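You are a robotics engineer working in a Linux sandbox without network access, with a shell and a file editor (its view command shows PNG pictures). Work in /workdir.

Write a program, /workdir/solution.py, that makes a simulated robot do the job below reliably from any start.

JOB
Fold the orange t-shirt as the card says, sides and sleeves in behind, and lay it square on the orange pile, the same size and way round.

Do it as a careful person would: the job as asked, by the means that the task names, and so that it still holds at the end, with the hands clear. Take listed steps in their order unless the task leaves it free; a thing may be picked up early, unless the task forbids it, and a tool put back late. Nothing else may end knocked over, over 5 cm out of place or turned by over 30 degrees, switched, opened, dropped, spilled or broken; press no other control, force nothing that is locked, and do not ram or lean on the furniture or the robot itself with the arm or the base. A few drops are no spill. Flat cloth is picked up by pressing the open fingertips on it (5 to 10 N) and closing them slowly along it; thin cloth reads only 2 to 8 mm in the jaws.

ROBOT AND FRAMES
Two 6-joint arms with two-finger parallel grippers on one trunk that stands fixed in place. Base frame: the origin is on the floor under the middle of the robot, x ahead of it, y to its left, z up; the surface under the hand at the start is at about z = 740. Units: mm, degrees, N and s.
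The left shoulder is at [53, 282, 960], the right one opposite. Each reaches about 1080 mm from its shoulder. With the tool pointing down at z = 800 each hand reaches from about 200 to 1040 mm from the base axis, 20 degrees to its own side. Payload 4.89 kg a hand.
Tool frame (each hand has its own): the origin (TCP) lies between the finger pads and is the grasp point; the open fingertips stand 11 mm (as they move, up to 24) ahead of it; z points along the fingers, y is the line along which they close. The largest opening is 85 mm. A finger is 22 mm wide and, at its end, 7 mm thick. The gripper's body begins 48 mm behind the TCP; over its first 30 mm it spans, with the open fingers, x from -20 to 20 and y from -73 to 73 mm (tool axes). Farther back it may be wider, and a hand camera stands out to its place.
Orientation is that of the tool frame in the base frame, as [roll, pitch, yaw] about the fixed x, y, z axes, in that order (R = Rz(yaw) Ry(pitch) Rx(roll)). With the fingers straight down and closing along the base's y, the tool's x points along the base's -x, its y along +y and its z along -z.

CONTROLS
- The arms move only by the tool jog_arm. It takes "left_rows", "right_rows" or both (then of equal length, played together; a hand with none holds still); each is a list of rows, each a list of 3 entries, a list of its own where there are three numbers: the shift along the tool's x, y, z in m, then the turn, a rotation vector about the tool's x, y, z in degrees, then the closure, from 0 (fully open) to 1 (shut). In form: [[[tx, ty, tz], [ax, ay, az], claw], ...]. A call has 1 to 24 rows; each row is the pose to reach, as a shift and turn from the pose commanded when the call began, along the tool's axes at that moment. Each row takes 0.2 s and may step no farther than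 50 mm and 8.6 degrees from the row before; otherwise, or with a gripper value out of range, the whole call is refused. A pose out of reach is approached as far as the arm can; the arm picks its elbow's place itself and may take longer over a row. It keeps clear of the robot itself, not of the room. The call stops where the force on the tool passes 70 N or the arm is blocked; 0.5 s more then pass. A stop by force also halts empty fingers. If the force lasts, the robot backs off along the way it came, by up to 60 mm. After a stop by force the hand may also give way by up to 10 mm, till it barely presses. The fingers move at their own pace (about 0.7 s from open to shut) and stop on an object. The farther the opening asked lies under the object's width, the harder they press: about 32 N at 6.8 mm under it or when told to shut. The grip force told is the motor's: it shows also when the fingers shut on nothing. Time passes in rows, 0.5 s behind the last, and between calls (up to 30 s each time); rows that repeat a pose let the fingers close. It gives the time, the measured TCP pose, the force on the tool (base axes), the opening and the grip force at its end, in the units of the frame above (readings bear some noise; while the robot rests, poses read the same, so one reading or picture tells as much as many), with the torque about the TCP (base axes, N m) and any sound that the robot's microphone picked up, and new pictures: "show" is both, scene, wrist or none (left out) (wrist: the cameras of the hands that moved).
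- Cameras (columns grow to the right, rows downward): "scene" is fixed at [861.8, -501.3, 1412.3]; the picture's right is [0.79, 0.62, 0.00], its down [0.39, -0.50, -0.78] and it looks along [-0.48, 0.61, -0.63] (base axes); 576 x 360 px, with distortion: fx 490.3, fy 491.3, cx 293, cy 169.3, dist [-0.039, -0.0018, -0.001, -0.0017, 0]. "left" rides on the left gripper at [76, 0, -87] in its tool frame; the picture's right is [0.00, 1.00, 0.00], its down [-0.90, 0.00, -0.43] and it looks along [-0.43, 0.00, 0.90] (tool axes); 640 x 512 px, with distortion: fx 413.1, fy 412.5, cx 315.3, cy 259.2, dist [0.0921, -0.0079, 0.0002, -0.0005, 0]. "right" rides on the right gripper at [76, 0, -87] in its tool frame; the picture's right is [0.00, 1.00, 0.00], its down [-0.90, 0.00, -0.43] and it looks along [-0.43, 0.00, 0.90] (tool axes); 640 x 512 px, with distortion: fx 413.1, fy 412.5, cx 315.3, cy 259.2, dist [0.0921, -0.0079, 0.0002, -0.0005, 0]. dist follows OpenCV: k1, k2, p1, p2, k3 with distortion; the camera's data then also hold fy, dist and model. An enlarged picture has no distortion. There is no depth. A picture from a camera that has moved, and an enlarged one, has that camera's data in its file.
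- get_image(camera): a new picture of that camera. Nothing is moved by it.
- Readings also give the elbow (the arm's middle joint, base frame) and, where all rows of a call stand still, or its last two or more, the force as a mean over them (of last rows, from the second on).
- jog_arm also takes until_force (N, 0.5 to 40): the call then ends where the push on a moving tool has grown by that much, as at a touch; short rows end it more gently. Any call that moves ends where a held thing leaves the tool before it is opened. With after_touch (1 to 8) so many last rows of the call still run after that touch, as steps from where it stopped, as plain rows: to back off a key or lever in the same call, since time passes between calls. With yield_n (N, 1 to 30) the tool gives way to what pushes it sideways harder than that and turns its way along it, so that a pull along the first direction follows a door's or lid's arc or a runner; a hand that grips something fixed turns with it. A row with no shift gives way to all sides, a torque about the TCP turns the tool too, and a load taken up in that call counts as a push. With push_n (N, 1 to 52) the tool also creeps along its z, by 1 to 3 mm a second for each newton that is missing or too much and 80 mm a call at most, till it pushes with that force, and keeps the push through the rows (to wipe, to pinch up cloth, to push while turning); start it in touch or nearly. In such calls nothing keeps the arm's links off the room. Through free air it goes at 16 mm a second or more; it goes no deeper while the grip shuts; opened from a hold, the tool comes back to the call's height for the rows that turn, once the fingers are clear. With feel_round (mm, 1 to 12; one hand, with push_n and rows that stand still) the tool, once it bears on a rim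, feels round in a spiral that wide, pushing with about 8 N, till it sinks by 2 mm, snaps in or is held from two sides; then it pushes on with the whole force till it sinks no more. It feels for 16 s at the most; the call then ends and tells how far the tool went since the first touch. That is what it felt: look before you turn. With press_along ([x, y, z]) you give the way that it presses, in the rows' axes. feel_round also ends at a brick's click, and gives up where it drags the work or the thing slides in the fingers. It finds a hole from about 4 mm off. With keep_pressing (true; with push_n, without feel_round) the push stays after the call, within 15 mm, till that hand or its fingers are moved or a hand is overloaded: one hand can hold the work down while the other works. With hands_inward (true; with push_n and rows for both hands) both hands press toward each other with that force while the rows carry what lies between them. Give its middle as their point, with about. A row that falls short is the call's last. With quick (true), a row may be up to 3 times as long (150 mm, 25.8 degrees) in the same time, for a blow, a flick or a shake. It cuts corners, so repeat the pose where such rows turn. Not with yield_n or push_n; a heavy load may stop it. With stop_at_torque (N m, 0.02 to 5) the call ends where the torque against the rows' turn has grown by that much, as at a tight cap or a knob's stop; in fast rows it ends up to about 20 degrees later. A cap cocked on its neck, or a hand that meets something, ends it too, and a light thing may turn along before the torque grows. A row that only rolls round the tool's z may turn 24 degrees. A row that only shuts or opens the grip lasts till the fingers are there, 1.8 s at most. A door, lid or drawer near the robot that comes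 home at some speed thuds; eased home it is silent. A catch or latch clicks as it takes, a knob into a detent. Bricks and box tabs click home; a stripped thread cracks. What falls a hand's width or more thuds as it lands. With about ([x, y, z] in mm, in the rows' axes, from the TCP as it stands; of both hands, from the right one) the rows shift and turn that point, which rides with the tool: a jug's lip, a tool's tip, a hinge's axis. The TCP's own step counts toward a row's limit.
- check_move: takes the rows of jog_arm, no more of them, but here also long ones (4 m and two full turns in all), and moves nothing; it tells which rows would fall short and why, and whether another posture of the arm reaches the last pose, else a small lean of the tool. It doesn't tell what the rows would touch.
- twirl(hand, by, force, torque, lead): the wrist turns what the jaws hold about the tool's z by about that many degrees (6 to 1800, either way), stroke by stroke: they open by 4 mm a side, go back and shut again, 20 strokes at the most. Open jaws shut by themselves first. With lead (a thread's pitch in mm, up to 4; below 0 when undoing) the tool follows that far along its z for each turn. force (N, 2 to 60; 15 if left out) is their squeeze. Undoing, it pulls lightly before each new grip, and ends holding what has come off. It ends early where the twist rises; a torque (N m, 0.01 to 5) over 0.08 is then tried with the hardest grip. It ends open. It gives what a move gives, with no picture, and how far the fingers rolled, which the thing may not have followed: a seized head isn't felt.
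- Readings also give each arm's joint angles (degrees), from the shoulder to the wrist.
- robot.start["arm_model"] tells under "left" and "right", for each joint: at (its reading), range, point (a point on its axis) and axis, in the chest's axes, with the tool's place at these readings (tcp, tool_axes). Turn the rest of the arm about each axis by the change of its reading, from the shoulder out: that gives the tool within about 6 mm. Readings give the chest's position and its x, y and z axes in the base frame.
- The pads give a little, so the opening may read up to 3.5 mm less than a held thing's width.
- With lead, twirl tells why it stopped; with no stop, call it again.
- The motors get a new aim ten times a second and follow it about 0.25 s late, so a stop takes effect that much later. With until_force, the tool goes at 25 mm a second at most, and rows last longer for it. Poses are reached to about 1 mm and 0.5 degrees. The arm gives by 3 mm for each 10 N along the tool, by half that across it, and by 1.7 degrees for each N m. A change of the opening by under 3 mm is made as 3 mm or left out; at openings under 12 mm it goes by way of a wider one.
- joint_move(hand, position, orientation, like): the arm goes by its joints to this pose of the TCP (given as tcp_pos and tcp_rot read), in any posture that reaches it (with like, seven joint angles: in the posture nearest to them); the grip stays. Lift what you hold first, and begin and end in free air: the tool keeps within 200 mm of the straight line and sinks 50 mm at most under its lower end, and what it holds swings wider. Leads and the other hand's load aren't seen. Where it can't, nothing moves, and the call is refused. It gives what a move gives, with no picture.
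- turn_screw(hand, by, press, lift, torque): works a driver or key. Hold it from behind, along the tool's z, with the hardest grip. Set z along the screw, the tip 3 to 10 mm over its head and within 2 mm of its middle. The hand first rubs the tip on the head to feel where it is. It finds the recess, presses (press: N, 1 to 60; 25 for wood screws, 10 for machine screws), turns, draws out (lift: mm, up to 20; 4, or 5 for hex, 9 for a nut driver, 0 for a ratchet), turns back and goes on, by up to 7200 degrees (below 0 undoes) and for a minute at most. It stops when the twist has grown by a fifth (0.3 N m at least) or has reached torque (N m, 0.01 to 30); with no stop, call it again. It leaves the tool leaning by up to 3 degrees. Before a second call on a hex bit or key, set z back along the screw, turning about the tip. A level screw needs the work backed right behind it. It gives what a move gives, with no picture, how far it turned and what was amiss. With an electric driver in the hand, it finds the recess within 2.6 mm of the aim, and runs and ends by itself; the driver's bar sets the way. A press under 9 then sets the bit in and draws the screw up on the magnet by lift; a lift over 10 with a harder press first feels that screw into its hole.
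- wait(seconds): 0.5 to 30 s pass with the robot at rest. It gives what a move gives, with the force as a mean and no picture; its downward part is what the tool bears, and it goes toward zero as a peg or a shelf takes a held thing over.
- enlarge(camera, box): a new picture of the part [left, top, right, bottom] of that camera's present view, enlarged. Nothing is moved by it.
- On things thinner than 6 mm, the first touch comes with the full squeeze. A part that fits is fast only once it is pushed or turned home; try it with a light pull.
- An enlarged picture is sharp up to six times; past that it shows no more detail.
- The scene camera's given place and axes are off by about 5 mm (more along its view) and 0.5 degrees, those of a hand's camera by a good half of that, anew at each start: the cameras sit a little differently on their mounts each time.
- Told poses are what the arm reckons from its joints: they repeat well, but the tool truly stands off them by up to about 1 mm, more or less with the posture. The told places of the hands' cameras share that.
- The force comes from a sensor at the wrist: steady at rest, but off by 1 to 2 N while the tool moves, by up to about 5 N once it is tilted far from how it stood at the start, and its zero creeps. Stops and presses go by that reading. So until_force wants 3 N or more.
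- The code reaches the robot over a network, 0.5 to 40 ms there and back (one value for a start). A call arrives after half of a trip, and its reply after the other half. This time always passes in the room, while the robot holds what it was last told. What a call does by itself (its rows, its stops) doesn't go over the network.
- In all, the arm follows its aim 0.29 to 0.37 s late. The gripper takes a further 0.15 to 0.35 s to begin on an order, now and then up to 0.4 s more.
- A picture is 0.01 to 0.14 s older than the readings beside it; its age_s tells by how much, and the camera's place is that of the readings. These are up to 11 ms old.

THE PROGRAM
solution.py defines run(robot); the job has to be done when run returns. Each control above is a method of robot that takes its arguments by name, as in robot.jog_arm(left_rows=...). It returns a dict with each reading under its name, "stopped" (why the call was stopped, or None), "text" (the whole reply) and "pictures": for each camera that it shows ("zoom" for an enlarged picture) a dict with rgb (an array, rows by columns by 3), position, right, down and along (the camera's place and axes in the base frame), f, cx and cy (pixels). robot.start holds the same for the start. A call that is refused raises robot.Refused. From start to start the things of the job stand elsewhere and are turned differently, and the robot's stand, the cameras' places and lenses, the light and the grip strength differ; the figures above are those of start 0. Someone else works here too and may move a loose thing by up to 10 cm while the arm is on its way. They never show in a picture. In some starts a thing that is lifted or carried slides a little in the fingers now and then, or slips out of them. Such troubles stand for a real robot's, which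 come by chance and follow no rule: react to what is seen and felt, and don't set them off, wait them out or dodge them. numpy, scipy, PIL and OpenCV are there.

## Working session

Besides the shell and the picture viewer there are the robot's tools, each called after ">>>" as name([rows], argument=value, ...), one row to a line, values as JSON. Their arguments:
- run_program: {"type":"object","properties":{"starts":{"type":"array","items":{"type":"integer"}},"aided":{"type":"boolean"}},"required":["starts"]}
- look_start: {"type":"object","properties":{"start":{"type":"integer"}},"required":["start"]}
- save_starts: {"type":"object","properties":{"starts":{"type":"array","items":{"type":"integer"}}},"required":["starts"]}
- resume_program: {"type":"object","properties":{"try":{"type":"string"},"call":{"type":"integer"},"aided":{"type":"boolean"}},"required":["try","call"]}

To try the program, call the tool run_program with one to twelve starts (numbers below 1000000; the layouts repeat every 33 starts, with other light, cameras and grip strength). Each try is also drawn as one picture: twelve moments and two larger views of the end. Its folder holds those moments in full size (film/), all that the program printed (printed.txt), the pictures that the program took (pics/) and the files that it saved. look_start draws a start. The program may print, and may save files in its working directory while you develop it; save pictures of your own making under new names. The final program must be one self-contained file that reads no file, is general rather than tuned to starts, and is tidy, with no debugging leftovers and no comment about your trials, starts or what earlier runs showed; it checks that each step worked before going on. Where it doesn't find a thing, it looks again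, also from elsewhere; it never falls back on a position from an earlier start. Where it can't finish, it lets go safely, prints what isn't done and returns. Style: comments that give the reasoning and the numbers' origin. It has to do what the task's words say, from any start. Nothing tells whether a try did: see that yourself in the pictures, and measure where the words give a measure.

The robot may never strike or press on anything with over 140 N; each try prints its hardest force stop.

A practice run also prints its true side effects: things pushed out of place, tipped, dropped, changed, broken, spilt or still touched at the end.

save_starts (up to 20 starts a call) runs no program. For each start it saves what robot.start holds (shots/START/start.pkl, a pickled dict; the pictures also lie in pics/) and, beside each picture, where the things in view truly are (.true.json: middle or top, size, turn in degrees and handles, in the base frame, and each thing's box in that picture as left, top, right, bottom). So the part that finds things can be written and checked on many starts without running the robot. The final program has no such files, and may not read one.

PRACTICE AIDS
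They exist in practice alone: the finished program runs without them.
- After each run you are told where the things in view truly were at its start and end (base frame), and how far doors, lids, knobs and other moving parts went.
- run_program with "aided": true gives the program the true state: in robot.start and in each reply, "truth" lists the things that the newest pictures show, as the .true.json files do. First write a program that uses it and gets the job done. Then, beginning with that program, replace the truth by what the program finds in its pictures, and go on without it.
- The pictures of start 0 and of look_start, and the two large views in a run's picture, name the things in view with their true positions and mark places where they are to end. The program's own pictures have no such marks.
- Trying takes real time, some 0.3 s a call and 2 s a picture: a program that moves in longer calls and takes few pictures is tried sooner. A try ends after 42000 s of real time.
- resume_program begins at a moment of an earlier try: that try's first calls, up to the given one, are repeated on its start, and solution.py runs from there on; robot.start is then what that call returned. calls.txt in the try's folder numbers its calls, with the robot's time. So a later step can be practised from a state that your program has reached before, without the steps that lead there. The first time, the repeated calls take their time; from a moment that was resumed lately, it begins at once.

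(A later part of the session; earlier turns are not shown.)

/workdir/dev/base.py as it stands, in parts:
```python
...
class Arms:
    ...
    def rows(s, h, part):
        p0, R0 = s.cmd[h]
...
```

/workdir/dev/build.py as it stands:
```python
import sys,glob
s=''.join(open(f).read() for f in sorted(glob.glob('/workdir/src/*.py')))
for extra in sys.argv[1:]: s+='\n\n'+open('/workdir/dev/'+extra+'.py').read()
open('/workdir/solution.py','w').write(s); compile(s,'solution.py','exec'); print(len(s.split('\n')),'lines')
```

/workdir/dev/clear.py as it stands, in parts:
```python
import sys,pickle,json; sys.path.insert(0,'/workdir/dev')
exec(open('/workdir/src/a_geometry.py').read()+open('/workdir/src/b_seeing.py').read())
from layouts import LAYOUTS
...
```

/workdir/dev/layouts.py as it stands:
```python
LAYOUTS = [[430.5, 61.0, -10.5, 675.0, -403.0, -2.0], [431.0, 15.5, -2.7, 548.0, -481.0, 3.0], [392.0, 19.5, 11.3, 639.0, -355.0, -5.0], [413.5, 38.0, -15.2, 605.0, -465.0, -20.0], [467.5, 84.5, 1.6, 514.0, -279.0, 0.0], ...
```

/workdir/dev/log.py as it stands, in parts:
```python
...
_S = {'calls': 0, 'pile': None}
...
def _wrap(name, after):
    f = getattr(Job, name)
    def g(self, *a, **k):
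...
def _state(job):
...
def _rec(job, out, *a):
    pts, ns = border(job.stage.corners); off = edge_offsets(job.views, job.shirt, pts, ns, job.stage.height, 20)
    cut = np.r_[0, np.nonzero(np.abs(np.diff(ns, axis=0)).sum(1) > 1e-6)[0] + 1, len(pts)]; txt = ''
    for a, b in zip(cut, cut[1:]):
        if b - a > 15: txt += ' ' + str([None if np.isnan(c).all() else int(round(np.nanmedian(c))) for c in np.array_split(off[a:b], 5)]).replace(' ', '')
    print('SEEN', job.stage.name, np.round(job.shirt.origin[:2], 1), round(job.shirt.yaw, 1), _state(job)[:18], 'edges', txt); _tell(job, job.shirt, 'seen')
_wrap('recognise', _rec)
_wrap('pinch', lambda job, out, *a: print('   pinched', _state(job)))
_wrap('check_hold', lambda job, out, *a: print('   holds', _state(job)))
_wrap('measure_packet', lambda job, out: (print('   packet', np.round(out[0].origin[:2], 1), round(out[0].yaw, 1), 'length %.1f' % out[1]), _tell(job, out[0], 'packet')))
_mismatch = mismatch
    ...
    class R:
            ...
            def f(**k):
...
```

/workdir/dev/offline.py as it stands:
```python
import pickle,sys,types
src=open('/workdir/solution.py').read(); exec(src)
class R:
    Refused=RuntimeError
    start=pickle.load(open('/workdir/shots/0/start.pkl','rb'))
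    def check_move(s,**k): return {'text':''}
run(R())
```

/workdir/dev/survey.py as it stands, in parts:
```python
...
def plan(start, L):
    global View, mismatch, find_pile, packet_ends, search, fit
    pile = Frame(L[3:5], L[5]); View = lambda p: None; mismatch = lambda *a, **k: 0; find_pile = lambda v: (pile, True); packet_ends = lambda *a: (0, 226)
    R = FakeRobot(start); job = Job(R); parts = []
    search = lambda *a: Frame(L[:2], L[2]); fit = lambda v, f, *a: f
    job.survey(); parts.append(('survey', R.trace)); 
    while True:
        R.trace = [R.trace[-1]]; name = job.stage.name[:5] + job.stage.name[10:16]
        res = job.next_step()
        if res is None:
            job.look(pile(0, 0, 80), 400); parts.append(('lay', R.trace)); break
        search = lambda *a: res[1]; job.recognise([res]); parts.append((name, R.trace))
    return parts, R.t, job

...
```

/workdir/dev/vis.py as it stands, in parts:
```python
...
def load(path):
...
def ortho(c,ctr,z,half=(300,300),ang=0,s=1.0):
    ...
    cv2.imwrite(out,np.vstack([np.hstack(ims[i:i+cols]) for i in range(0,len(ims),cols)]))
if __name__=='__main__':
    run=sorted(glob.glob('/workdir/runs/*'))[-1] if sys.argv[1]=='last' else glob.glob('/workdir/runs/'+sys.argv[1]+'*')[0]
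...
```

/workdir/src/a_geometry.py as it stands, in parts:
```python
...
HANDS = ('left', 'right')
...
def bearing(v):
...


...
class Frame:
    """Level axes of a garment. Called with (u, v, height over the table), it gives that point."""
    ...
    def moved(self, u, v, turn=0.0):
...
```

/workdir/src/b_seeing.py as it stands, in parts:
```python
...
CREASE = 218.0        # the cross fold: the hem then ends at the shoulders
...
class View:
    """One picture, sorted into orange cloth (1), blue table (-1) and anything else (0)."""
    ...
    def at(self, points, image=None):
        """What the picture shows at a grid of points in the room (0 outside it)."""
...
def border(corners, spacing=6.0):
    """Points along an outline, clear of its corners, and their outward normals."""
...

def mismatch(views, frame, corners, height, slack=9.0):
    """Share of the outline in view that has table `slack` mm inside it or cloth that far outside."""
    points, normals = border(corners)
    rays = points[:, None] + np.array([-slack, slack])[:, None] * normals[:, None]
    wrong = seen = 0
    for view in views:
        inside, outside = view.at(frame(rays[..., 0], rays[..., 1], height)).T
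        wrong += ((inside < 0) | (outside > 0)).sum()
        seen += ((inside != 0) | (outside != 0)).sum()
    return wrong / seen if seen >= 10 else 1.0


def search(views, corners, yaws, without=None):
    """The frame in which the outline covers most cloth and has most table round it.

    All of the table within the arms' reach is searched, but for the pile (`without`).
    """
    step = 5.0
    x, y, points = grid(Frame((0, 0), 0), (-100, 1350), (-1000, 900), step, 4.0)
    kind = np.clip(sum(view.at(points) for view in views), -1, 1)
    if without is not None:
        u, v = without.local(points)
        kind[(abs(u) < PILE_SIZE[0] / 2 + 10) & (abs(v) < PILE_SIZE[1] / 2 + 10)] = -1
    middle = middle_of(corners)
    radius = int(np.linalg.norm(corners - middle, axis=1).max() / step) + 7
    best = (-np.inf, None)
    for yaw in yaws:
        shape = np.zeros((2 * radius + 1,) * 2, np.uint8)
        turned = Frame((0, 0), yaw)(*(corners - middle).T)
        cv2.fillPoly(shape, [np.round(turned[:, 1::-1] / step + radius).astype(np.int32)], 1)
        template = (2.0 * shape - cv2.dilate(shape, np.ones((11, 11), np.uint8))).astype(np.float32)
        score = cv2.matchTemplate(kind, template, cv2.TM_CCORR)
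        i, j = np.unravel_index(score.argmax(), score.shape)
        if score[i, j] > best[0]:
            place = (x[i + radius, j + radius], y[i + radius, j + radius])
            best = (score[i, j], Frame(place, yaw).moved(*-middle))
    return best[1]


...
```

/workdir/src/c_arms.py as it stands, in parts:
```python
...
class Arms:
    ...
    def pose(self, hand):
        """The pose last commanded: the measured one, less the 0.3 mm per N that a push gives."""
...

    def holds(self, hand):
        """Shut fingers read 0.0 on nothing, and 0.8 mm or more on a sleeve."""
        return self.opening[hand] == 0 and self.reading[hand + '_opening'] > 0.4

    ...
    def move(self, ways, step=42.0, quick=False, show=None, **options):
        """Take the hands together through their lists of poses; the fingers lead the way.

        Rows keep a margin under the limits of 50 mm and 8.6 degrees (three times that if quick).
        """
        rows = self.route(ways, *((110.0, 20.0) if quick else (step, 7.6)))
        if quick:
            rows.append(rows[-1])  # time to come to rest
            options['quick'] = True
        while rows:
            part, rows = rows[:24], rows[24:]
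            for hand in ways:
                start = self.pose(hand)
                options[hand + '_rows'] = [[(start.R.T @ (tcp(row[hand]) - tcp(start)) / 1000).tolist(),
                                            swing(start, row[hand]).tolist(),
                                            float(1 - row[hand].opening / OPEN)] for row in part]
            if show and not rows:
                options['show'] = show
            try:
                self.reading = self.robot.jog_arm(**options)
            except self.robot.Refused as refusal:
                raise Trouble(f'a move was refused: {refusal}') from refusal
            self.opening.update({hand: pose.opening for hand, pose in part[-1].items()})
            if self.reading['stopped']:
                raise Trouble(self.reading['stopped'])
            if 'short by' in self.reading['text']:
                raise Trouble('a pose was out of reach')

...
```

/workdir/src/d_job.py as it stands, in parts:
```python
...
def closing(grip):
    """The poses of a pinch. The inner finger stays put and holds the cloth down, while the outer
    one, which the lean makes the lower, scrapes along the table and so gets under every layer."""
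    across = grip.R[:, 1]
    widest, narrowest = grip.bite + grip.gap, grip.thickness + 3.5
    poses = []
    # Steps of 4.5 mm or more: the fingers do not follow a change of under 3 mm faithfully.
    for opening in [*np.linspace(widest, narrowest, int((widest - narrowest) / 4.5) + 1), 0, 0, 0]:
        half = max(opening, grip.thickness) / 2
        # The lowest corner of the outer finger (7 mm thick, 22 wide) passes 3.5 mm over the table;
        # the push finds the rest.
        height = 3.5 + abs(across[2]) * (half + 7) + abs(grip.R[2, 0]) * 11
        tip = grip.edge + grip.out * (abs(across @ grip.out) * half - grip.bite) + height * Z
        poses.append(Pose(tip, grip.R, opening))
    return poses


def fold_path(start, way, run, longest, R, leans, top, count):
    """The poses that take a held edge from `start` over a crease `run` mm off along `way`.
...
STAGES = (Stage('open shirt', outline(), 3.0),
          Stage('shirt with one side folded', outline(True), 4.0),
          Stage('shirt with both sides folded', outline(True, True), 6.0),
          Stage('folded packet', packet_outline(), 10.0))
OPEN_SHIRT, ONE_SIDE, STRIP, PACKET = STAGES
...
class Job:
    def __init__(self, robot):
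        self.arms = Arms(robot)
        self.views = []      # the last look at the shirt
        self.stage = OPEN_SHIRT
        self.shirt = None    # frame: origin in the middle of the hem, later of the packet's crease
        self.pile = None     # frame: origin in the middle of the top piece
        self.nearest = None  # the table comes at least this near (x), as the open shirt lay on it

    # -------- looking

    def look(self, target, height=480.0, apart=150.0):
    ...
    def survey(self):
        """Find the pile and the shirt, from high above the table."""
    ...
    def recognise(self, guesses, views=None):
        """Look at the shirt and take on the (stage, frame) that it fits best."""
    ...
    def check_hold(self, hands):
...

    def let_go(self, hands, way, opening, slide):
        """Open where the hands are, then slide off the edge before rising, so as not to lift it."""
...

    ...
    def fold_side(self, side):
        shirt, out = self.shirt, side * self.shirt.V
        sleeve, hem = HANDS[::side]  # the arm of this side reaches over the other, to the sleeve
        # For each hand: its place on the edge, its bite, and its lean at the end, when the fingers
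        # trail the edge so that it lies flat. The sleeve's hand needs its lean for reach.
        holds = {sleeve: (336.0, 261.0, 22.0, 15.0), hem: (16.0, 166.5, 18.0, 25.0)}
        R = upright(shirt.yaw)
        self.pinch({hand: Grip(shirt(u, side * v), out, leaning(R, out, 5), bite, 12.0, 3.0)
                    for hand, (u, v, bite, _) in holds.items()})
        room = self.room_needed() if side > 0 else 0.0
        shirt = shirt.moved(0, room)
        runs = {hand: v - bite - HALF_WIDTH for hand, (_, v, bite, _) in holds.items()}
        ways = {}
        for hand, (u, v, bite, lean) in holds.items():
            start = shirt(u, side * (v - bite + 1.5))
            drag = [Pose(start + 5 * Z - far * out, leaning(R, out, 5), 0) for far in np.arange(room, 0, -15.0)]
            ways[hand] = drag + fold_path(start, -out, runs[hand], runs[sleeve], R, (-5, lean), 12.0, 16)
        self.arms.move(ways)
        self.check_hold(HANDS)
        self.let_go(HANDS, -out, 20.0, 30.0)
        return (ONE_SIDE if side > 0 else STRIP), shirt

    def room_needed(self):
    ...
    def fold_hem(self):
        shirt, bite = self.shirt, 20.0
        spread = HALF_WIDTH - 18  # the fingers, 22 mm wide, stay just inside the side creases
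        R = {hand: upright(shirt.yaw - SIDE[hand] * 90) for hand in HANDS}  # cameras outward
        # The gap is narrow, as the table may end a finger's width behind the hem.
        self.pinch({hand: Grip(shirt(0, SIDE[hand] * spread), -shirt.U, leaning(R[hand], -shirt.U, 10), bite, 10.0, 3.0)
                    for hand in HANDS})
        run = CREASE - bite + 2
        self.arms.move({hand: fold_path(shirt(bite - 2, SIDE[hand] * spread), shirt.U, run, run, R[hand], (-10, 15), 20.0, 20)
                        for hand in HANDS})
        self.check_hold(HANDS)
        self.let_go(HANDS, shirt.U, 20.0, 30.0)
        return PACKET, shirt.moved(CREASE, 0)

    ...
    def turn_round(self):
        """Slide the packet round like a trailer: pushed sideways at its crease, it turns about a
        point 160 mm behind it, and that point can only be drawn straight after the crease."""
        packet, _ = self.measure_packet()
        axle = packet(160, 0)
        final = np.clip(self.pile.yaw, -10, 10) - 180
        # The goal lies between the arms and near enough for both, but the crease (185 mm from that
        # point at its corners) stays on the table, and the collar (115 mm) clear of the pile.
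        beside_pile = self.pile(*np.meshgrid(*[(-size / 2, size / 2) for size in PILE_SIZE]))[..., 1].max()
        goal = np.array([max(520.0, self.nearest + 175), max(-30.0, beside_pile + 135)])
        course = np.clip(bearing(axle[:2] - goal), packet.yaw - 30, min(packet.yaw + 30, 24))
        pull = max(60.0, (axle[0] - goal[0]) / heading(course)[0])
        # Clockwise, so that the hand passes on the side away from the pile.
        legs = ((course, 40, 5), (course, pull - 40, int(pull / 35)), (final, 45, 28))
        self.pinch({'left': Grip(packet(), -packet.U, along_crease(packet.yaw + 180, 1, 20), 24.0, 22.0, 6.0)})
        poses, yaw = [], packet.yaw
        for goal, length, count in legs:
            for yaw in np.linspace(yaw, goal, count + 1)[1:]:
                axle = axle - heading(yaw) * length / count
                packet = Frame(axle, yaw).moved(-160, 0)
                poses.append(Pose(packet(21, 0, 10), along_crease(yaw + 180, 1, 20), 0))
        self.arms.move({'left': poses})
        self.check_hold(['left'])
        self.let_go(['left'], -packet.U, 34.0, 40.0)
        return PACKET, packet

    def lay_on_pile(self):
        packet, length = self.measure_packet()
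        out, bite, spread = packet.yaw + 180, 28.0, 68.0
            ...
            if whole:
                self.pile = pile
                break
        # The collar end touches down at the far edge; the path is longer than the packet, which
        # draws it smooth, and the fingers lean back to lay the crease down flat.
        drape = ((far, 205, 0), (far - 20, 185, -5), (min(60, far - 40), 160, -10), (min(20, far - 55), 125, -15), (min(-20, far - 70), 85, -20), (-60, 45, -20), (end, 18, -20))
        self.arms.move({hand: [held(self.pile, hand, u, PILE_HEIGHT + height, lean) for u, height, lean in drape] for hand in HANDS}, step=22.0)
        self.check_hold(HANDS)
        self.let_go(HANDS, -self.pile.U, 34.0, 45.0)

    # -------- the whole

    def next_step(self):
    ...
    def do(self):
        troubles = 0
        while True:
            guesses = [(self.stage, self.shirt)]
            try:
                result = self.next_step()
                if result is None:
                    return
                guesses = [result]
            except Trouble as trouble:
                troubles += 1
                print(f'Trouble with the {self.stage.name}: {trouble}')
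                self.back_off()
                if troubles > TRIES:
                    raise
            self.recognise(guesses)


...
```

View /workdir/dev/v.png

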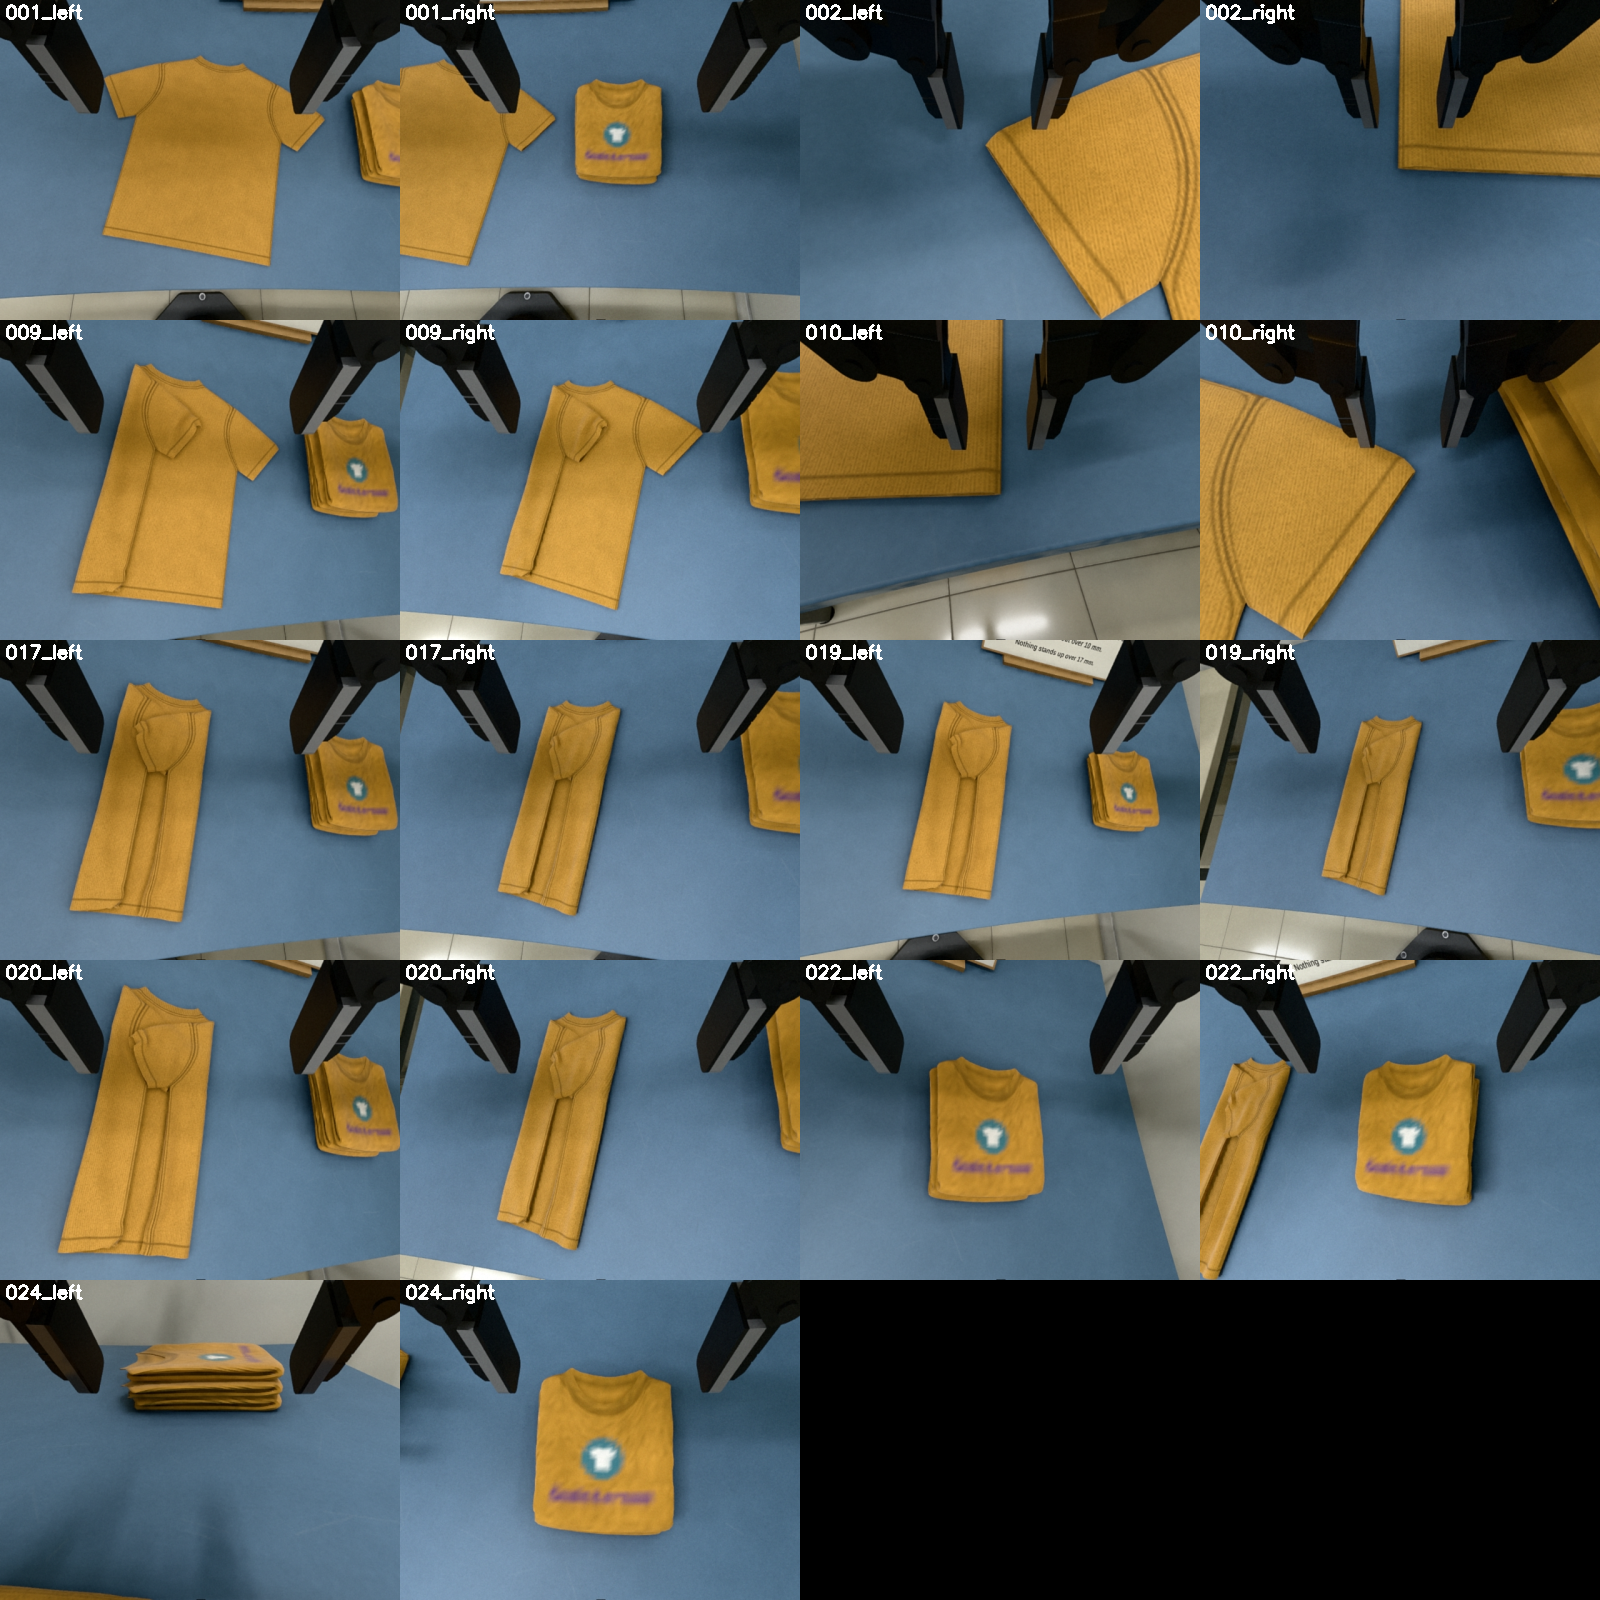

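```bash
cd /workdir && python3 - <<'E'
p='/workdir/src/c_arms.py'; s=open(p).read()
s=s.replace('''"""Shut fingers read 0.0 on nothing, and 0.8 mm or more on a sleeve."""''','''"""Shut fingers read 0.0 on nothing, and at least one step of 0.4 mm on cloth."""''').replace("'_opening'] > 0.4","'_opening'] > 0.2")
s=s.replace("rows.append(rows[-1])  # time to come to rest","rows += rows[-1:] * 2  # time to come to rest")
open(p,'w').write(s)
p='/workdir/src/d_job.py'; s=open(p).read()
s=s.replace("""        self.arms.move(ways)
        self.check_hold(HANDS)
        self.let_go(HANDS, -out, 20.0, 30.0)
        return (ONE_SIDE if side > 0 else STRIP), shirt
""","""        self.outcome = (ONE_SIDE if side > 0 else STRIP), shirt
        self.arms.move(ways)
        self.let_go(HANDS, -out, 20.0, 30.0)
""")
s=s.replace("""        self.arms.move({hand: fold_path(shirt(bite""","""        self.outcome = PACKET, shirt.moved(CREASE, 0)
        self.arms.move({hand: fold_path(shirt(bite""")
s=s.replace("""        self.check_hold(HANDS)
        self.let_go(HANDS, shirt.U, 20.0, 30.0)
        return PACKET, shirt.moved(CREASE, 0)
""","""        self.let_go(HANDS, shirt.U, 20.0, 30.0)
""")
s=s.replace("""        self.arms.move({'left': poses})
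        self.check_hold(['left'])
        self.let_go(['left'], -packet.U, 34.0, 40.0)
        return PACKET, packet
""","""        try:
            self.arms.move({'left': poses})
        finally:  # the packet has turned as far as the hand has
            hand = self.arms.pose('left')
            self.shirt = Frame(hand.tip, bearing(hand.R[:, 0]) + 90).moved(-21, 0)
        self.let_go(['left'], -packet.U, 34.0, 40.0)
""")
s=s.replace("""        self.let_go(HANDS, -self.pile.U, 34.0, 45.0)
""","""        self.let_go(HANDS, -self.pile.U, 34.0, 45.0)
        self.laid = True
""")
s=s.replace("""            guesses = [(self.stage, self.shirt)]
            try:
                result = self.next_step()
                if result is None:
                    return
                guesses = [result]
            except""","""            self.outcome = None
            try:
                self.next_step()
            except""")
s=s.replace("""            self.recognise(guesses)
""","""            if self.laid:
                return
            self.recognise([guess for guess in (self.outcome, (self.stage, self.shirt)) if guess])
""")
s=s.replace("""as the open shirt lay on it
""","""as the open shirt lay on it
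        self.outcome = None  # the (stage, frame) that the fold under way should leave
        self.laid = False
""")
open(p,'w').write(s)
p='/workdir/dev/log.py'; s=open(p).read()
s=s.replace("_wrap('check_hold', lambda job, out, *a: print('   holds', _state(job)))\n","""_let_go = Job.let_go
def _lg(job, *a): print('   holds', _state(job)); _let_go(job, *a)
Job.let_go = _lg
""").replace("_state(job)[:18]","_state(job).split(' l:')[0]")
open(p,'w').write(s)
p='/workdir/dev/survey.py'; s=open(p).read()
s=s.replace("res = job.next_step()\n        if res is None:","job.outcome = None; job.next_step(); res = job.outcome or (job.stage, job.shirt)\n        if job.laid:")
open(p,'w').write(s)
E
python3 dev/build.py survey && python3 dev/offline.py | head -3; python3 dev/build.py log
```

```text
790 lines
0 [430.5, 61.0, -10.5, 675.0, -403.0, -2.0] sim 90 s cpu 0.2 turned [736.  -4.] 178
1 [431.0, 15.5, -2.7, 548.0, -481.0, 3.0] sim 94 s cpu 0.2 turned [757.   9.] 183
2 [392.0, 19.5, 11.3, 639.0, -355.0, -5.0] sim 93 s cpu 0.2 turned [690.   5.] 175
812 lines
```

>>> run_program(starts=[0], aided=true)

```text
start 0: the program ran to its end; ended at 93 s after 36 calls; force stops 0; side effects: none; picture: runs/024_start0/film.png
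truly, at the start (base frame, mm): orange t-shirt middle [658.0, 19.0, 742.0], its own corners (two of the hem, then the upper outer ends) [[400.0, -103.0, 742.0], [461.0, 225.0, 742.0], [817.0, 246.0, 743.0], [725.0, -250.0, 743.0]], the middle of its top edge [857.0, -18.0, 742.0], 100% lying open; folded orange t-shirt middle [675.0, -403.0, 792.0], turned -92.0 degrees; folded orange t-shirt middle [681.0, -399.0, 771.0], turned -91.0 degrees; folded orange t-shirt middle [675.0, -407.0, 750.0], turned -94.0 degrees
truly, at the end (base frame, mm): orange t-shirt middle [751.0, 4.0, 752.0], its own corners (two of the hem, then the upper outer ends) [[864.0, -45.0, 742.0], [869.0, 9.0, 745.0], [748.0, -53.0, 752.0], [780.0, 66.0, 750.0]], the middle of its top edge [855.0, -15.0, 742.0], 25% lying open; folded orange t-shirt middle [675.0, -403.0, 792.0], turned -92.0 degrees; folded orange t-shirt middle [681.0, -399.0, 771.0], turned -91.0 degrees; folded orange t-shirt middle [675.0, -407.0, 750.0], turned -94.0 degrees
 19.8] -10.2 length 211.5
      packet truth own [[215, -27, 2], [210, 27, 5], [102, -56, 12], [112, 67, 10]] neck [201, 1, 2] corners [[204, 84, 26], [-1, 83, 8], [0, -84, 18], [209, -79, 19]] top 34.0
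      mismatch 0.27 refit [-5.   0.4  0.7]
Trouble with the folded packet: the shirt is no longer where it was seen
      mismatch 0.02 refit 
SEEN folded packet [656.7  19.5] -10.1 t 66.4 call 25 edges  [4,3,3,2,1] [2,3,2,2,2] [-1,0,0,0,-1]
      seen truth own [[215, -27, 2], [211, 27, 5], [103, -55, 12], [113, 67, 10]] neck [201, 1, 2] corners [[205, 84, 26], [0, 84, 8], [1, -84, 18], [209, -79, 19]] top 34.0
   packet [657.   19.5] -10.1 length 211.8
      packet truth own [[215, -27, 2], [211, 27, 5], [102, -55, 12], [113, 67, 10]] neck [201, 1, 2] corners [[205, 84, 26], [-1, 84, 8], [1, -84, 18], [209, -79, 19]] top 34.0
      mismatch 0.28 refit [-4.4  0.1  0.4]
Trouble with the folded packet: the shirt is no longer where it was seen
      mismatch 0.03 refit 
SEEN folded packet [656.8  19.3] -10.1 t 74.2 call 28 edges  [4,4,4,2,1] [2,2,2,2,2] [-1,0,0,0,-2]
      seen truth own [[215, -27, 2], [211, 27, 5], [102, -55, 12], [113, 67, 10]] neck [201, 1, 2] corners [[205, 84, 26], [0, 84, 8], [1, -83, 18], [209, -79, 19]] top 34.0
   packet [656.8  19.3] -10.1 length 212.2
      packet truth own [[215, -27, 2], [211, 27, 5], [102, -55, 12], [113, 67, 10]] neck [201, 1, 2] corners [[205, 84, 26], [0, 84, 8], [1, -83, 18], [209, -79, 19]] top 34.0
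      mismatch 0.28 refit [-4.7  0.8  0.7]
Trouble with the folded packet: the shirt is no longer where it was seen
      mismatch 0.03 refit 
SEEN folded packet [656.9  19.3] -10.0 t 81.9 call 31 edges  [4,4,4,2,1] [2,2,2,2,2] [-1,0,0,0,-1]
      seen truth own [[215, -27, 2], [211, 27, 5], [102, -55, 12], [113, 67, 10]] neck [201, 1, 2] corners [[205, 83, 26], [0, 84, 8], [1, -83, 18], [209, -79, 19]] top 34.0
   packet [656.9  19.3] -10.0 length 211.8
      packet truth own [[215, -27, 2], [211, 27, 5], [102, -55, 12], [113, 67, 10]] neck [201, 1, 2] corners [[205, 83, 26], [0, 84, 8], [1, -83, 18], [209, -79, 19]] top 34.0
      mismatch 0.27 refit [-5.1  0.6  0.6]
Trouble with the folded packet: the shirt is no longer where it was seen
Not done: the shirt is not folded and on its pile (the shirt is no longer where it was seen).
      END truth own [[176, 364, 2], [180, 419, 5], [61, 352, 12], [89, 472, 10]] neck [166, 394, 2] corners [[182, 476, 26], [-22, 505, 8], [-44, 339, 18], [163, 314, 19]] top 34.0
```

```bash
cd /workdir; cat runs/024_start0/printed.txt | cut -c1-260 | head -60;  python3 dev/vis.py last left,right 5
```

```text
      print False [ 676.3 -345.5    0. ] err [-0.7 57.5  2. ]
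      print True [ 673.1 -405.1   -2. ] err [-1.8 -2.2 -0. ]
      mismatch 0.03 refit 
SEEN open shirt [431.3  60.9] -10.3 t 1.7 call 1 edges  [3,3,3,3,3] [2,2,2,2,2] [6,6,6,5,4] [1,5,6,6,3] [3,3,3,3,2] [3,2,2,2,2] [0,0,1,1,1]
      seen truth own [[-1, -167, 2], [0, 167, 2], [346, 251, 3], [345, -253, 3]] neck [433, -1, 2] corners [[346, 251, 3], [0, 167, 2], [-1, -167, 2], [345, -253, 3]] top 8.0
      mismatch 0.02 refit [ 2.9 -0.2  1. ]
   pinched t 10.7 call 4 l: w 1.7 g 31.9 F [0.2, 2.0, 5.7] r: w 1.7 g 32.1 F [-0.2, 2.2, 6.5]
   holds t 14.5 call 5 l: w 1.7 g 31.8 F [-0.4, 0.3, -0.2] r: w 1.7 g 31.8 F [0.3, 0.1, 0.6]
      mismatch 0.01 refit 
      mismatch 0.35 refit 
SEEN shirt with one side folded [430.6  65.9] -11.0 t 18.6 call 7 edges  [-1,-2,-1,-1,-1] [0,1,1,2,1] [-1,-1,-1,-1,-1] [-2,-3,-3,-4,-4] [0,0,0,0,1]
      seen truth own [[-2, -162, 2], [5, 17, 13], [340, -66, 12], [345, -251, 3]] neck [432, 3, 2] corners [[428, 83, 9], [-2, 82, 13], [-2, -162, 2], [345, -251, 3]] top 26.0
      mismatch 0.02 refit [ 0.2  2.3 -1.3]
   pinched t 25.7 call 10 l: w 1.3 g 29.8 F [-1.1, -2.4, 5.8] r: w 2.1 g 31.4 F [-0.9, -2.4, 7.5]
   holds t 29.5 call 11 l: w 0.4 g 27.7 F [0.0, -0.4, 1.1] r: w 2.1 g 32.2 F [-0.6, -0.6, 0.2]
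      mismatch 0.00 refit 
      mismatch 0.46 refit 
SEEN shirt with both sides folded [428.8  62.3] -10.4 t 33.7 call 13 edges  [2,1,0,0,-2] [0,-1,0,2,4] [0,-2,-2,-1,0]
      seen truth own [[2, -25, 16], [3, 27, 11], [330, -55, 17], [341, 66, 15]] neck [431, 0, 2] corners [[430, 81, 7], [0, 88, 13], [0, -90, 8], [426, -83, 4]] top 24.0
      mismatch 0.00 refit [2.1 1.2 0.2]
   pinched t 41.9 call 16 l: w 6.7 g 3.5 F [-2.4, -0.6, 6.2] r: w 6.1 g 3.2 F [-2.8, 1.1, 6.4]
   holds t 46.6 call 17 l: w 3.6 g 31.7 F [-0.9, -0.5, 0.9] r: w 3.1 g 32.0 F [-1.0, -0.2, -0.2]
      mismatch 0.03 refit 
      mismatch 0.42 refit 
SEEN folded packet [656.5  19.4] -9.9 t 50.8 call 19 edges  [4,4,3,2,1] [2,2,2,2,2] [-1,0,0,0,-1]
      seen truth own [[216, -28, 2], [211, 26, 5], [103, -55, 12], [114, 67, 10]] neck [201, 0, 2] corners [[205, 83, 26], [0, 84, 8], [1, -83, 18], [209, -79, 19]] top 34.0
   packet [656.7  19.3] -9.9 length 211.5
      packet truth own [[215, -28, 2], [211, 26, 5], [102, -55, 12], [113, 67, 10]] neck [201, 0, 2] corners [[205, 83, 26], [0, 84, 8], [1, -83, 18], [209, -79, 19]] top 34.0
      mismatch 0.27 refit [-4.4  0.4  0.2]
Trouble with the folded packet: the shirt is no longer where it was seen
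      mismatch 0.03 refit 
SEEN folded packet [656.9  19.9] -10.2 t 58.6 call 22 edges  [3,3,3,2,1] [2,2,3,2,3] [-2,0,0,0,-1]
      seen truth own [[215, -27, 2], [211, 27, 5], [103, -56, 12], [113, 67, 10]] neck [201, 1, 2] corners [[205, 84, 26], [-1, 83, 8], [1, -84, 18], [209, -79, 19]] top 34.0
   packet [657.4  19.8] -10.2 length 211.5
      packet truth own [[215, -27, 2], [210, 27, 5], [102, -56, 12], [112, 67, 10]] neck [201, 1, 2] corners [[204, 84, 26], [-1, 83, 8], [0, -84, 18], [209, -79, 19]] top 34.0
      mismatch 0.27 refit [-5.   0.4  0.7]
Trouble with the folded packet: the shirt is no longer where it was seen
      mismatch 0.02 refit 
SEEN folded packet [656.7  19.5] -10.1 t 66.4 call 25 edges  [4,3,3,2,1] [2,3,2,2,2] [-1,0,0,0,-1]
      seen truth own [[215, -27, 2], [211, 27, 5], [103, -55, 12], [113, 67, 10]] neck [201, 1, 2] corners [[205, 84, 26], [0, 84, 8], [1, -84, 18], [209, -79, 19]] top 34.0
   packet [657.   19.5] -10.1 length 211.8
      packet truth own [[215, -27, 2], [211, 27, 5], [102, -55, 12], [113, 67, 10]] neck [201, 1, 2] corners [[205, 84, 26], [-1, 84, 8], [1, -84, 18], [209, -79, 19]] top 34.0
      mismatch 0.28 refit [-4.4  0.1  0.4]
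Trouble with the folded packet: the shirt is no longer where it was seen
      mismatch 0.03 refit 
SEEN folded packet [656.8  19.3] -10.1 t 74.2 call 28 edges  [4,4,4,2,1] [2,2,2,2,2] [-1,0,0,0,-2]
      seen truth own [[215, -27, 2], [211, 27, 5], [102, -55, 12], [113, 67, 10]] neck [201, 1, 2] corners [[205, 84, 26], [0, 84, 8], [1, -83, 18], [209, -79, 19]] top 34.0
   packet [656.8  19.3] -10.1 length 212.2
      packet truth own [[215, -27, 2], [211, 27, 5], [102, -55, 12], [113, 67, 10]] neck [201, 1, 2] corners [[205, 84, 26], [0, 84, 8], [1, -83, 18], [209, -79, 19]] top 34.0
      mismatch 0.28 refit [-4.7  0.8  0.7]
Trouble with the folded packet: the shirt is no longer where it was seen
      mismatch 0.03 refit 
SEEN folded packet [656.9  19.3] -10.0 t 81.9 call 31 edges  [4,4,4,2,1] [2,2,2,2,2] [-1,0,0,0,-1]
      seen truth own [[215, -27, 2], [211, 27, 5], [102, -55, 12], [113, 67, 10]] neck [201, 1, 2] corners [[205, 83, 26], [0, 84, 8], [1, -83, 18], [209, -79, 19]] top 34.0
   packet [656.9  19.3] -10.0 length 211.8
      packet truth own [[215, -27, 2], [211, 27, 5], [102, -55, 12], [113, 67, 10]] neck [201, 1, 2] corners [[205, 83, 26], [0, 84, 8], [1, -83, 18], [209, -79, 19]] top 34.0
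      mismatch 0.27 refit [-5.1  0.6  0.6]
Trouble with the folded packet: the shirt is no longer where it was seen
Not done: the shirt is not folded and on its pile (the shirt is no longer where it was seen).
      END truth own [[176, 364, 2], [180, 419, 5], [61, 352, 12], [89, 472, 10]] neck [166, 394, 2] corners [[182, 476, 26], [-22, 505, 8], [-44, 339, 18], [163, 314, 19]] top 34.0
/workdir/runs/024_start0 31
```

```bash
cd /workdir && python3 - <<'E'
p='/workdir/src/b_seeing.py'; s=open(p).read()
a=s.index("def mismatch("); b=s.index("def search(")
s=s[:a]+'''def mismatch(views, frame, corners, height, slack=9.0):
    """Share of the outline in view that has table `slack` mm inside it or cloth that far outside."""
    points, normals = border(corners)
    rays = points[:, None] + np.array([-slack, slack, slack])[:, None] * normals[:, None]
    wrong = seen = 0
    for view in views:
        # A thick edge hides some table beyond it, so the outside is tried at the cloth's top too.
        inside, low, high = view.at(frame(rays[..., 0], rays[..., 1], np.array([0, 0, 3 * height]))).T
        wrong += ((inside < 0) | ((low > 0) & (high > 0))).sum()
        seen += ((inside != 0) | (low != 0)).sum()
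    return wrong / seen if seen >= 10 else 1.0


'''+s[b:]
open(p,'w').write(s)
p='/workdir/src/d_job.py'; s=open(p).read()
s=s.replace("+ 1), 0, 0, 0]:","+ 1), 0, 0, 0, 0]:")
open(p,'w').write(s)
E
cat > dev/resume.py <<'E'
def _resume_survey(self):
    self.pile = Frame(RESUME['pile'][:2], RESUME['pile'][2]); self.nearest = RESUME['nearest']
    self.stage = STAGES[RESUME['stage']]; self.shirt = Frame(RESUME['shirt'][:2], RESUME['shirt'][2]); _S['calls'] = RESUME['call']
    self.recognise([(self.stage, self.shirt)], [View(self.arms.reading['pictures'][h]) for h in HANDS])
Job.survey = _resume_survey
E
echo "RESUME = dict(pile=(673.1,-405.1,-2), nearest=401, stage=3, shirt=(656.5,19.4,-9.9), call=19)" > dev/r.py
python3 dev/build.py log r resume
```

```text
823 lines
```

>>> resume_program(try="024_start0", call=19, aided=true)

```text
start 0: the program ran to its end; ended at 102 s after 17 calls; force stops 0; side effects: none; picture: runs/025_start0/film.png
truly, at the start (base frame, mm): orange t-shirt middle [658.0, 19.0, 742.0], its own corners (two of the hem, then the upper outer ends) [[400.0, -103.0, 742.0], [461.0, 225.0, 742.0], [817.0, 246.0, 743.0], [725.0, -250.0, 743.0]], the middle of its top edge [857.0, -18.0, 742.0], 100% lying open; folded orange t-shirt middle [675.0, -403.0, 792.0], turned -92.0 degrees; folded orange t-shirt middle [681.0, -399.0, 771.0], turned -91.0 degrees; folded orange t-shirt middle [675.0, -407.0, 750.0], turned -94.0 degrees
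truly, at the end (base frame, mm): orange t-shirt middle [669.0, -394.0, 817.0], its own corners (two of the hem, then the upper outer ends) [[767.0, -340.0, 807.0], [744.0, -462.0, 804.0], [709.0, -338.0, 817.0], [706.0, -439.0, 818.0]], the middle of its top edge [785.0, -392.0, 804.0], 28% lying open; folded orange t-shirt middle [675.0, -403.0, 792.0], turned -92.0 degrees; folded orange t-shirt middle [681.0, -399.0, 771.0], turned -91.0 degrees; folded orange t-shirt middle [675.0, -407.0, 750.0], turned -94.0 degrees
      mismatch 0.00 refit 
SEEN folded packet [656.6  19.3] -9.9 t 50.8 call 19 edges  [4,4,3,2,1] [2,2,3,2,2] [-1,0,0,0,-1]
      seen truth own [[215, -28, 2], [211, 26, 5], [103, -55, 12], [113, 67, 10]] neck [201, 0, 2] corners [[205, 83, 26], [0, 84, 8], [1, -83, 18], [209, -79, 19]] top 34.0
   packet [656.8  19.3] -9.9 length 211.8
      packet truth own [[215, -28, 2], [211, 26, 5], [102, -55, 12], [113, 67, 10]] neck [201, 0, 2] corners [[205, 83, 26], [0, 84, 8], [1, -83, 18], [209, -79, 19]] top 34.0
      mismatch 0.00 refit [-4.7  1.7  1.3]
   pinched t 59.9 call 22 l: w 4.0 g 31.3 F [-2.4, 0.7, 7.2] r: w 85.3 g 0.1 F [-0.3, -0.2, -0.7]
   holds t 68.9 call 24 l: w 3.6 g 31.7 F [0.3, 0.3, 0.4] r: w 85.3 g 0.0 F [0.2, -0.2, -0.3]
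      mismatch 0.00 refit 
SEEN folded packet [739.5  -0.8] 180.3 t 73.8 call 26 edges  [1,0,0,0,0] [1,0,1,0,-1] [0,0,4,2,0]
      seen truth own [[217, -29, 4], [214, 26, 6], [111, -59, 12], [119, 65, 11]] neck [210, 0, 2] corners [[9, 80, 14], [6, -80, 20], [208, -82, 5], [210, 78, 19]] top 37.0
   packet [740.   -0.8] 180.3 length 219.8
      packet truth own [[218, -29, 4], [214, 26, 6], [112, -59, 12], [119, 65, 11]] neck [210, 0, 2] corners [[9, 80, 14], [7, -80, 20], [209, -82, 5], [210, 78, 19]] top 37.0
      mismatch 0.02 refit [ 1.9 -3.   0.7]
   pinched t 82.4 call 29 l: w 7.1 g 19.5 F [2.2, -2.2, 8.5] r: w 6.3 g 15.8 F [0.2, 1.1, 8.8]
      print False None 
      print True [ 680.7 -400.    -1. ] err [5.6 3.2 1. ]
   holds t 93.7 call 32 l: w 6.1 g 16.5 F [-0.5, -0.8, 2.7] r: w 4.8 g 31.4 F [-0.1, 0.4, 0.8]
      END truth own [[90, 66, 67], [71, -57, 64], [32, 66, 77], [32, -35, 78]] neck [110, 15, 64] corners [[110, -76, 69], [98, 105, 70], [-102, 82, 92], [-99, -78, 79]] top 97.0
```

```bash
cd /workdir; python3 dev/vis.py last left,right 4
```

```text
/workdir/runs/025_start0 13
```

View /workdir/dev/v.png

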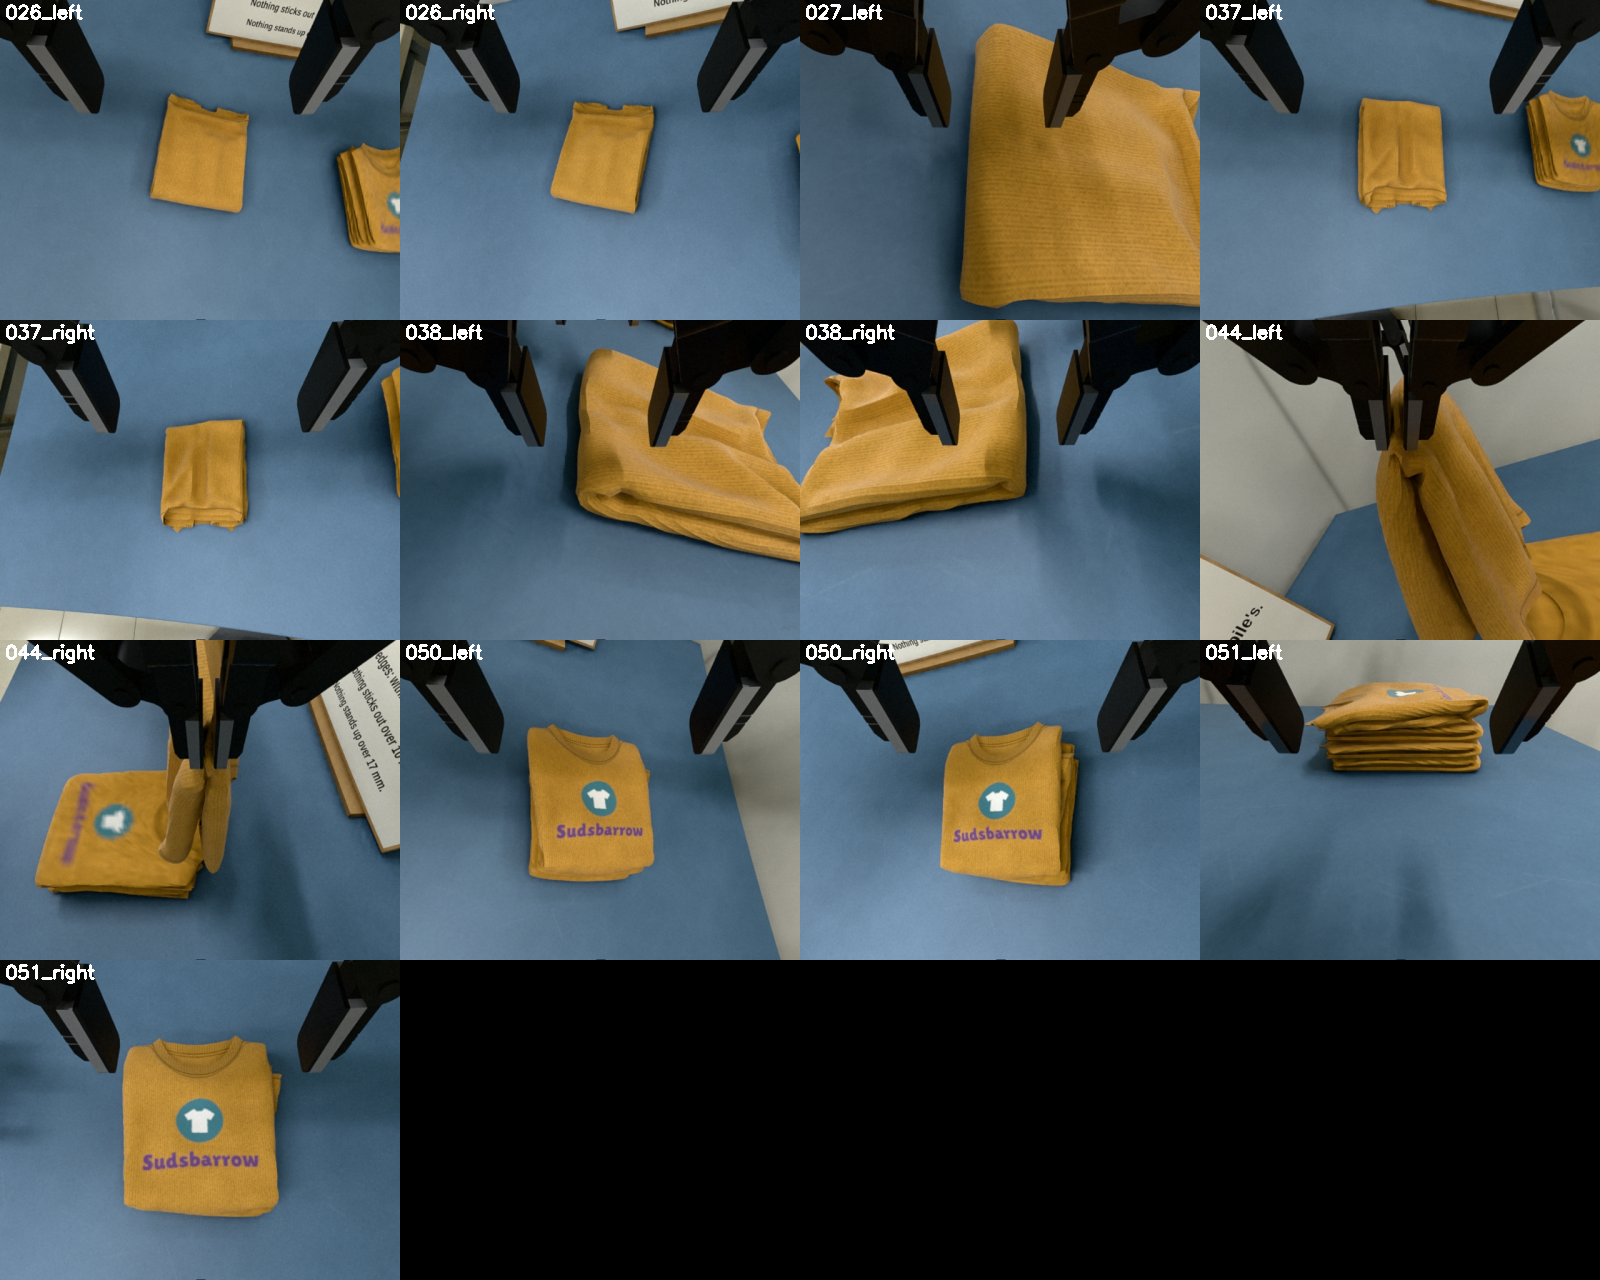

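```bash
cd /workdir && cat runs/025_start0/calls.txt | tail -20; cat > dev/top.py <<'E'
import sys,glob,os; sys.path.insert(0,'/workdir/dev')
from vis import *
from layouts import LAYOUTS
def tile(f,L,z,s=1.6):
    o=ortho(load(f),L[3:5],740+z,(160,150),L[5],s)[:,:,::-1].copy()
    P=lambda u,v:(int((150-v)*s),int((160-u)*s))
    cv2.rectangle(o,P(114.5,94.5),P(-114.5,-94.5),(0,0,255),1); cv2.rectangle(o,P(131.5,111.5),P(-131.5,-111.5),(255,255,255),1)
    cv2.line(o,P(160,0),P(100,0),(0,0,255),1); cv2.line(o,P(-160,0),P(-100,0),(0,0,255),1)
    cv2.putText(o,f.split('/')[-3]+' '+os.path.basename(f)[:-4],(5,16),0,0.5,(255,255,255),1); return o
if __name__=='__main__':
    T=[]
    for a in sys.argv[1:]:
        run,pic,z=a.split(':'); d=glob.glob(f'/workdir/runs/{run}*')[0]; k=int(d.split('start')[-1])%33
        T.append(tile(f'{d}/pics/{pic}.png',LAYOUTS[k],float(z)))
    while len(T)%3: T.append(T[0]*0)
    cv2.imwrite('/workdir/dev/v.png',np.vstack([np.hstack(T[i:i+3]) for i in range(0,len(T),3)]))
E
python3 dev/top.py 023:022_left:54 023:024_right:54 023:022_right:54 025:050_left:72 025:051_right:72 025:050_right:72
```

```text
17 46.6 s jog_arm
18 48.8 s jog_arm
19 50.8 s jog_arm
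20 54.4 s jog_arm
21 55.4 s jog_arm
22 59.9 s jog_arm
23 65.3 s jog_arm
24 68.9 s jog_arm
25 71.7 s jog_arm
26 73.8 s jog_arm
27 77.3 s jog_arm
28 78.4 s jog_arm
29 82.4 s jog_arm
30 85.0 s jog_arm
31 89.5 s jog_arm
32 93.7 s jog_arm
33 96.4 s jog_arm
34 98.4 s jog_arm
35 100.4 s jog_arm
36 102.5 s jog_arm
```

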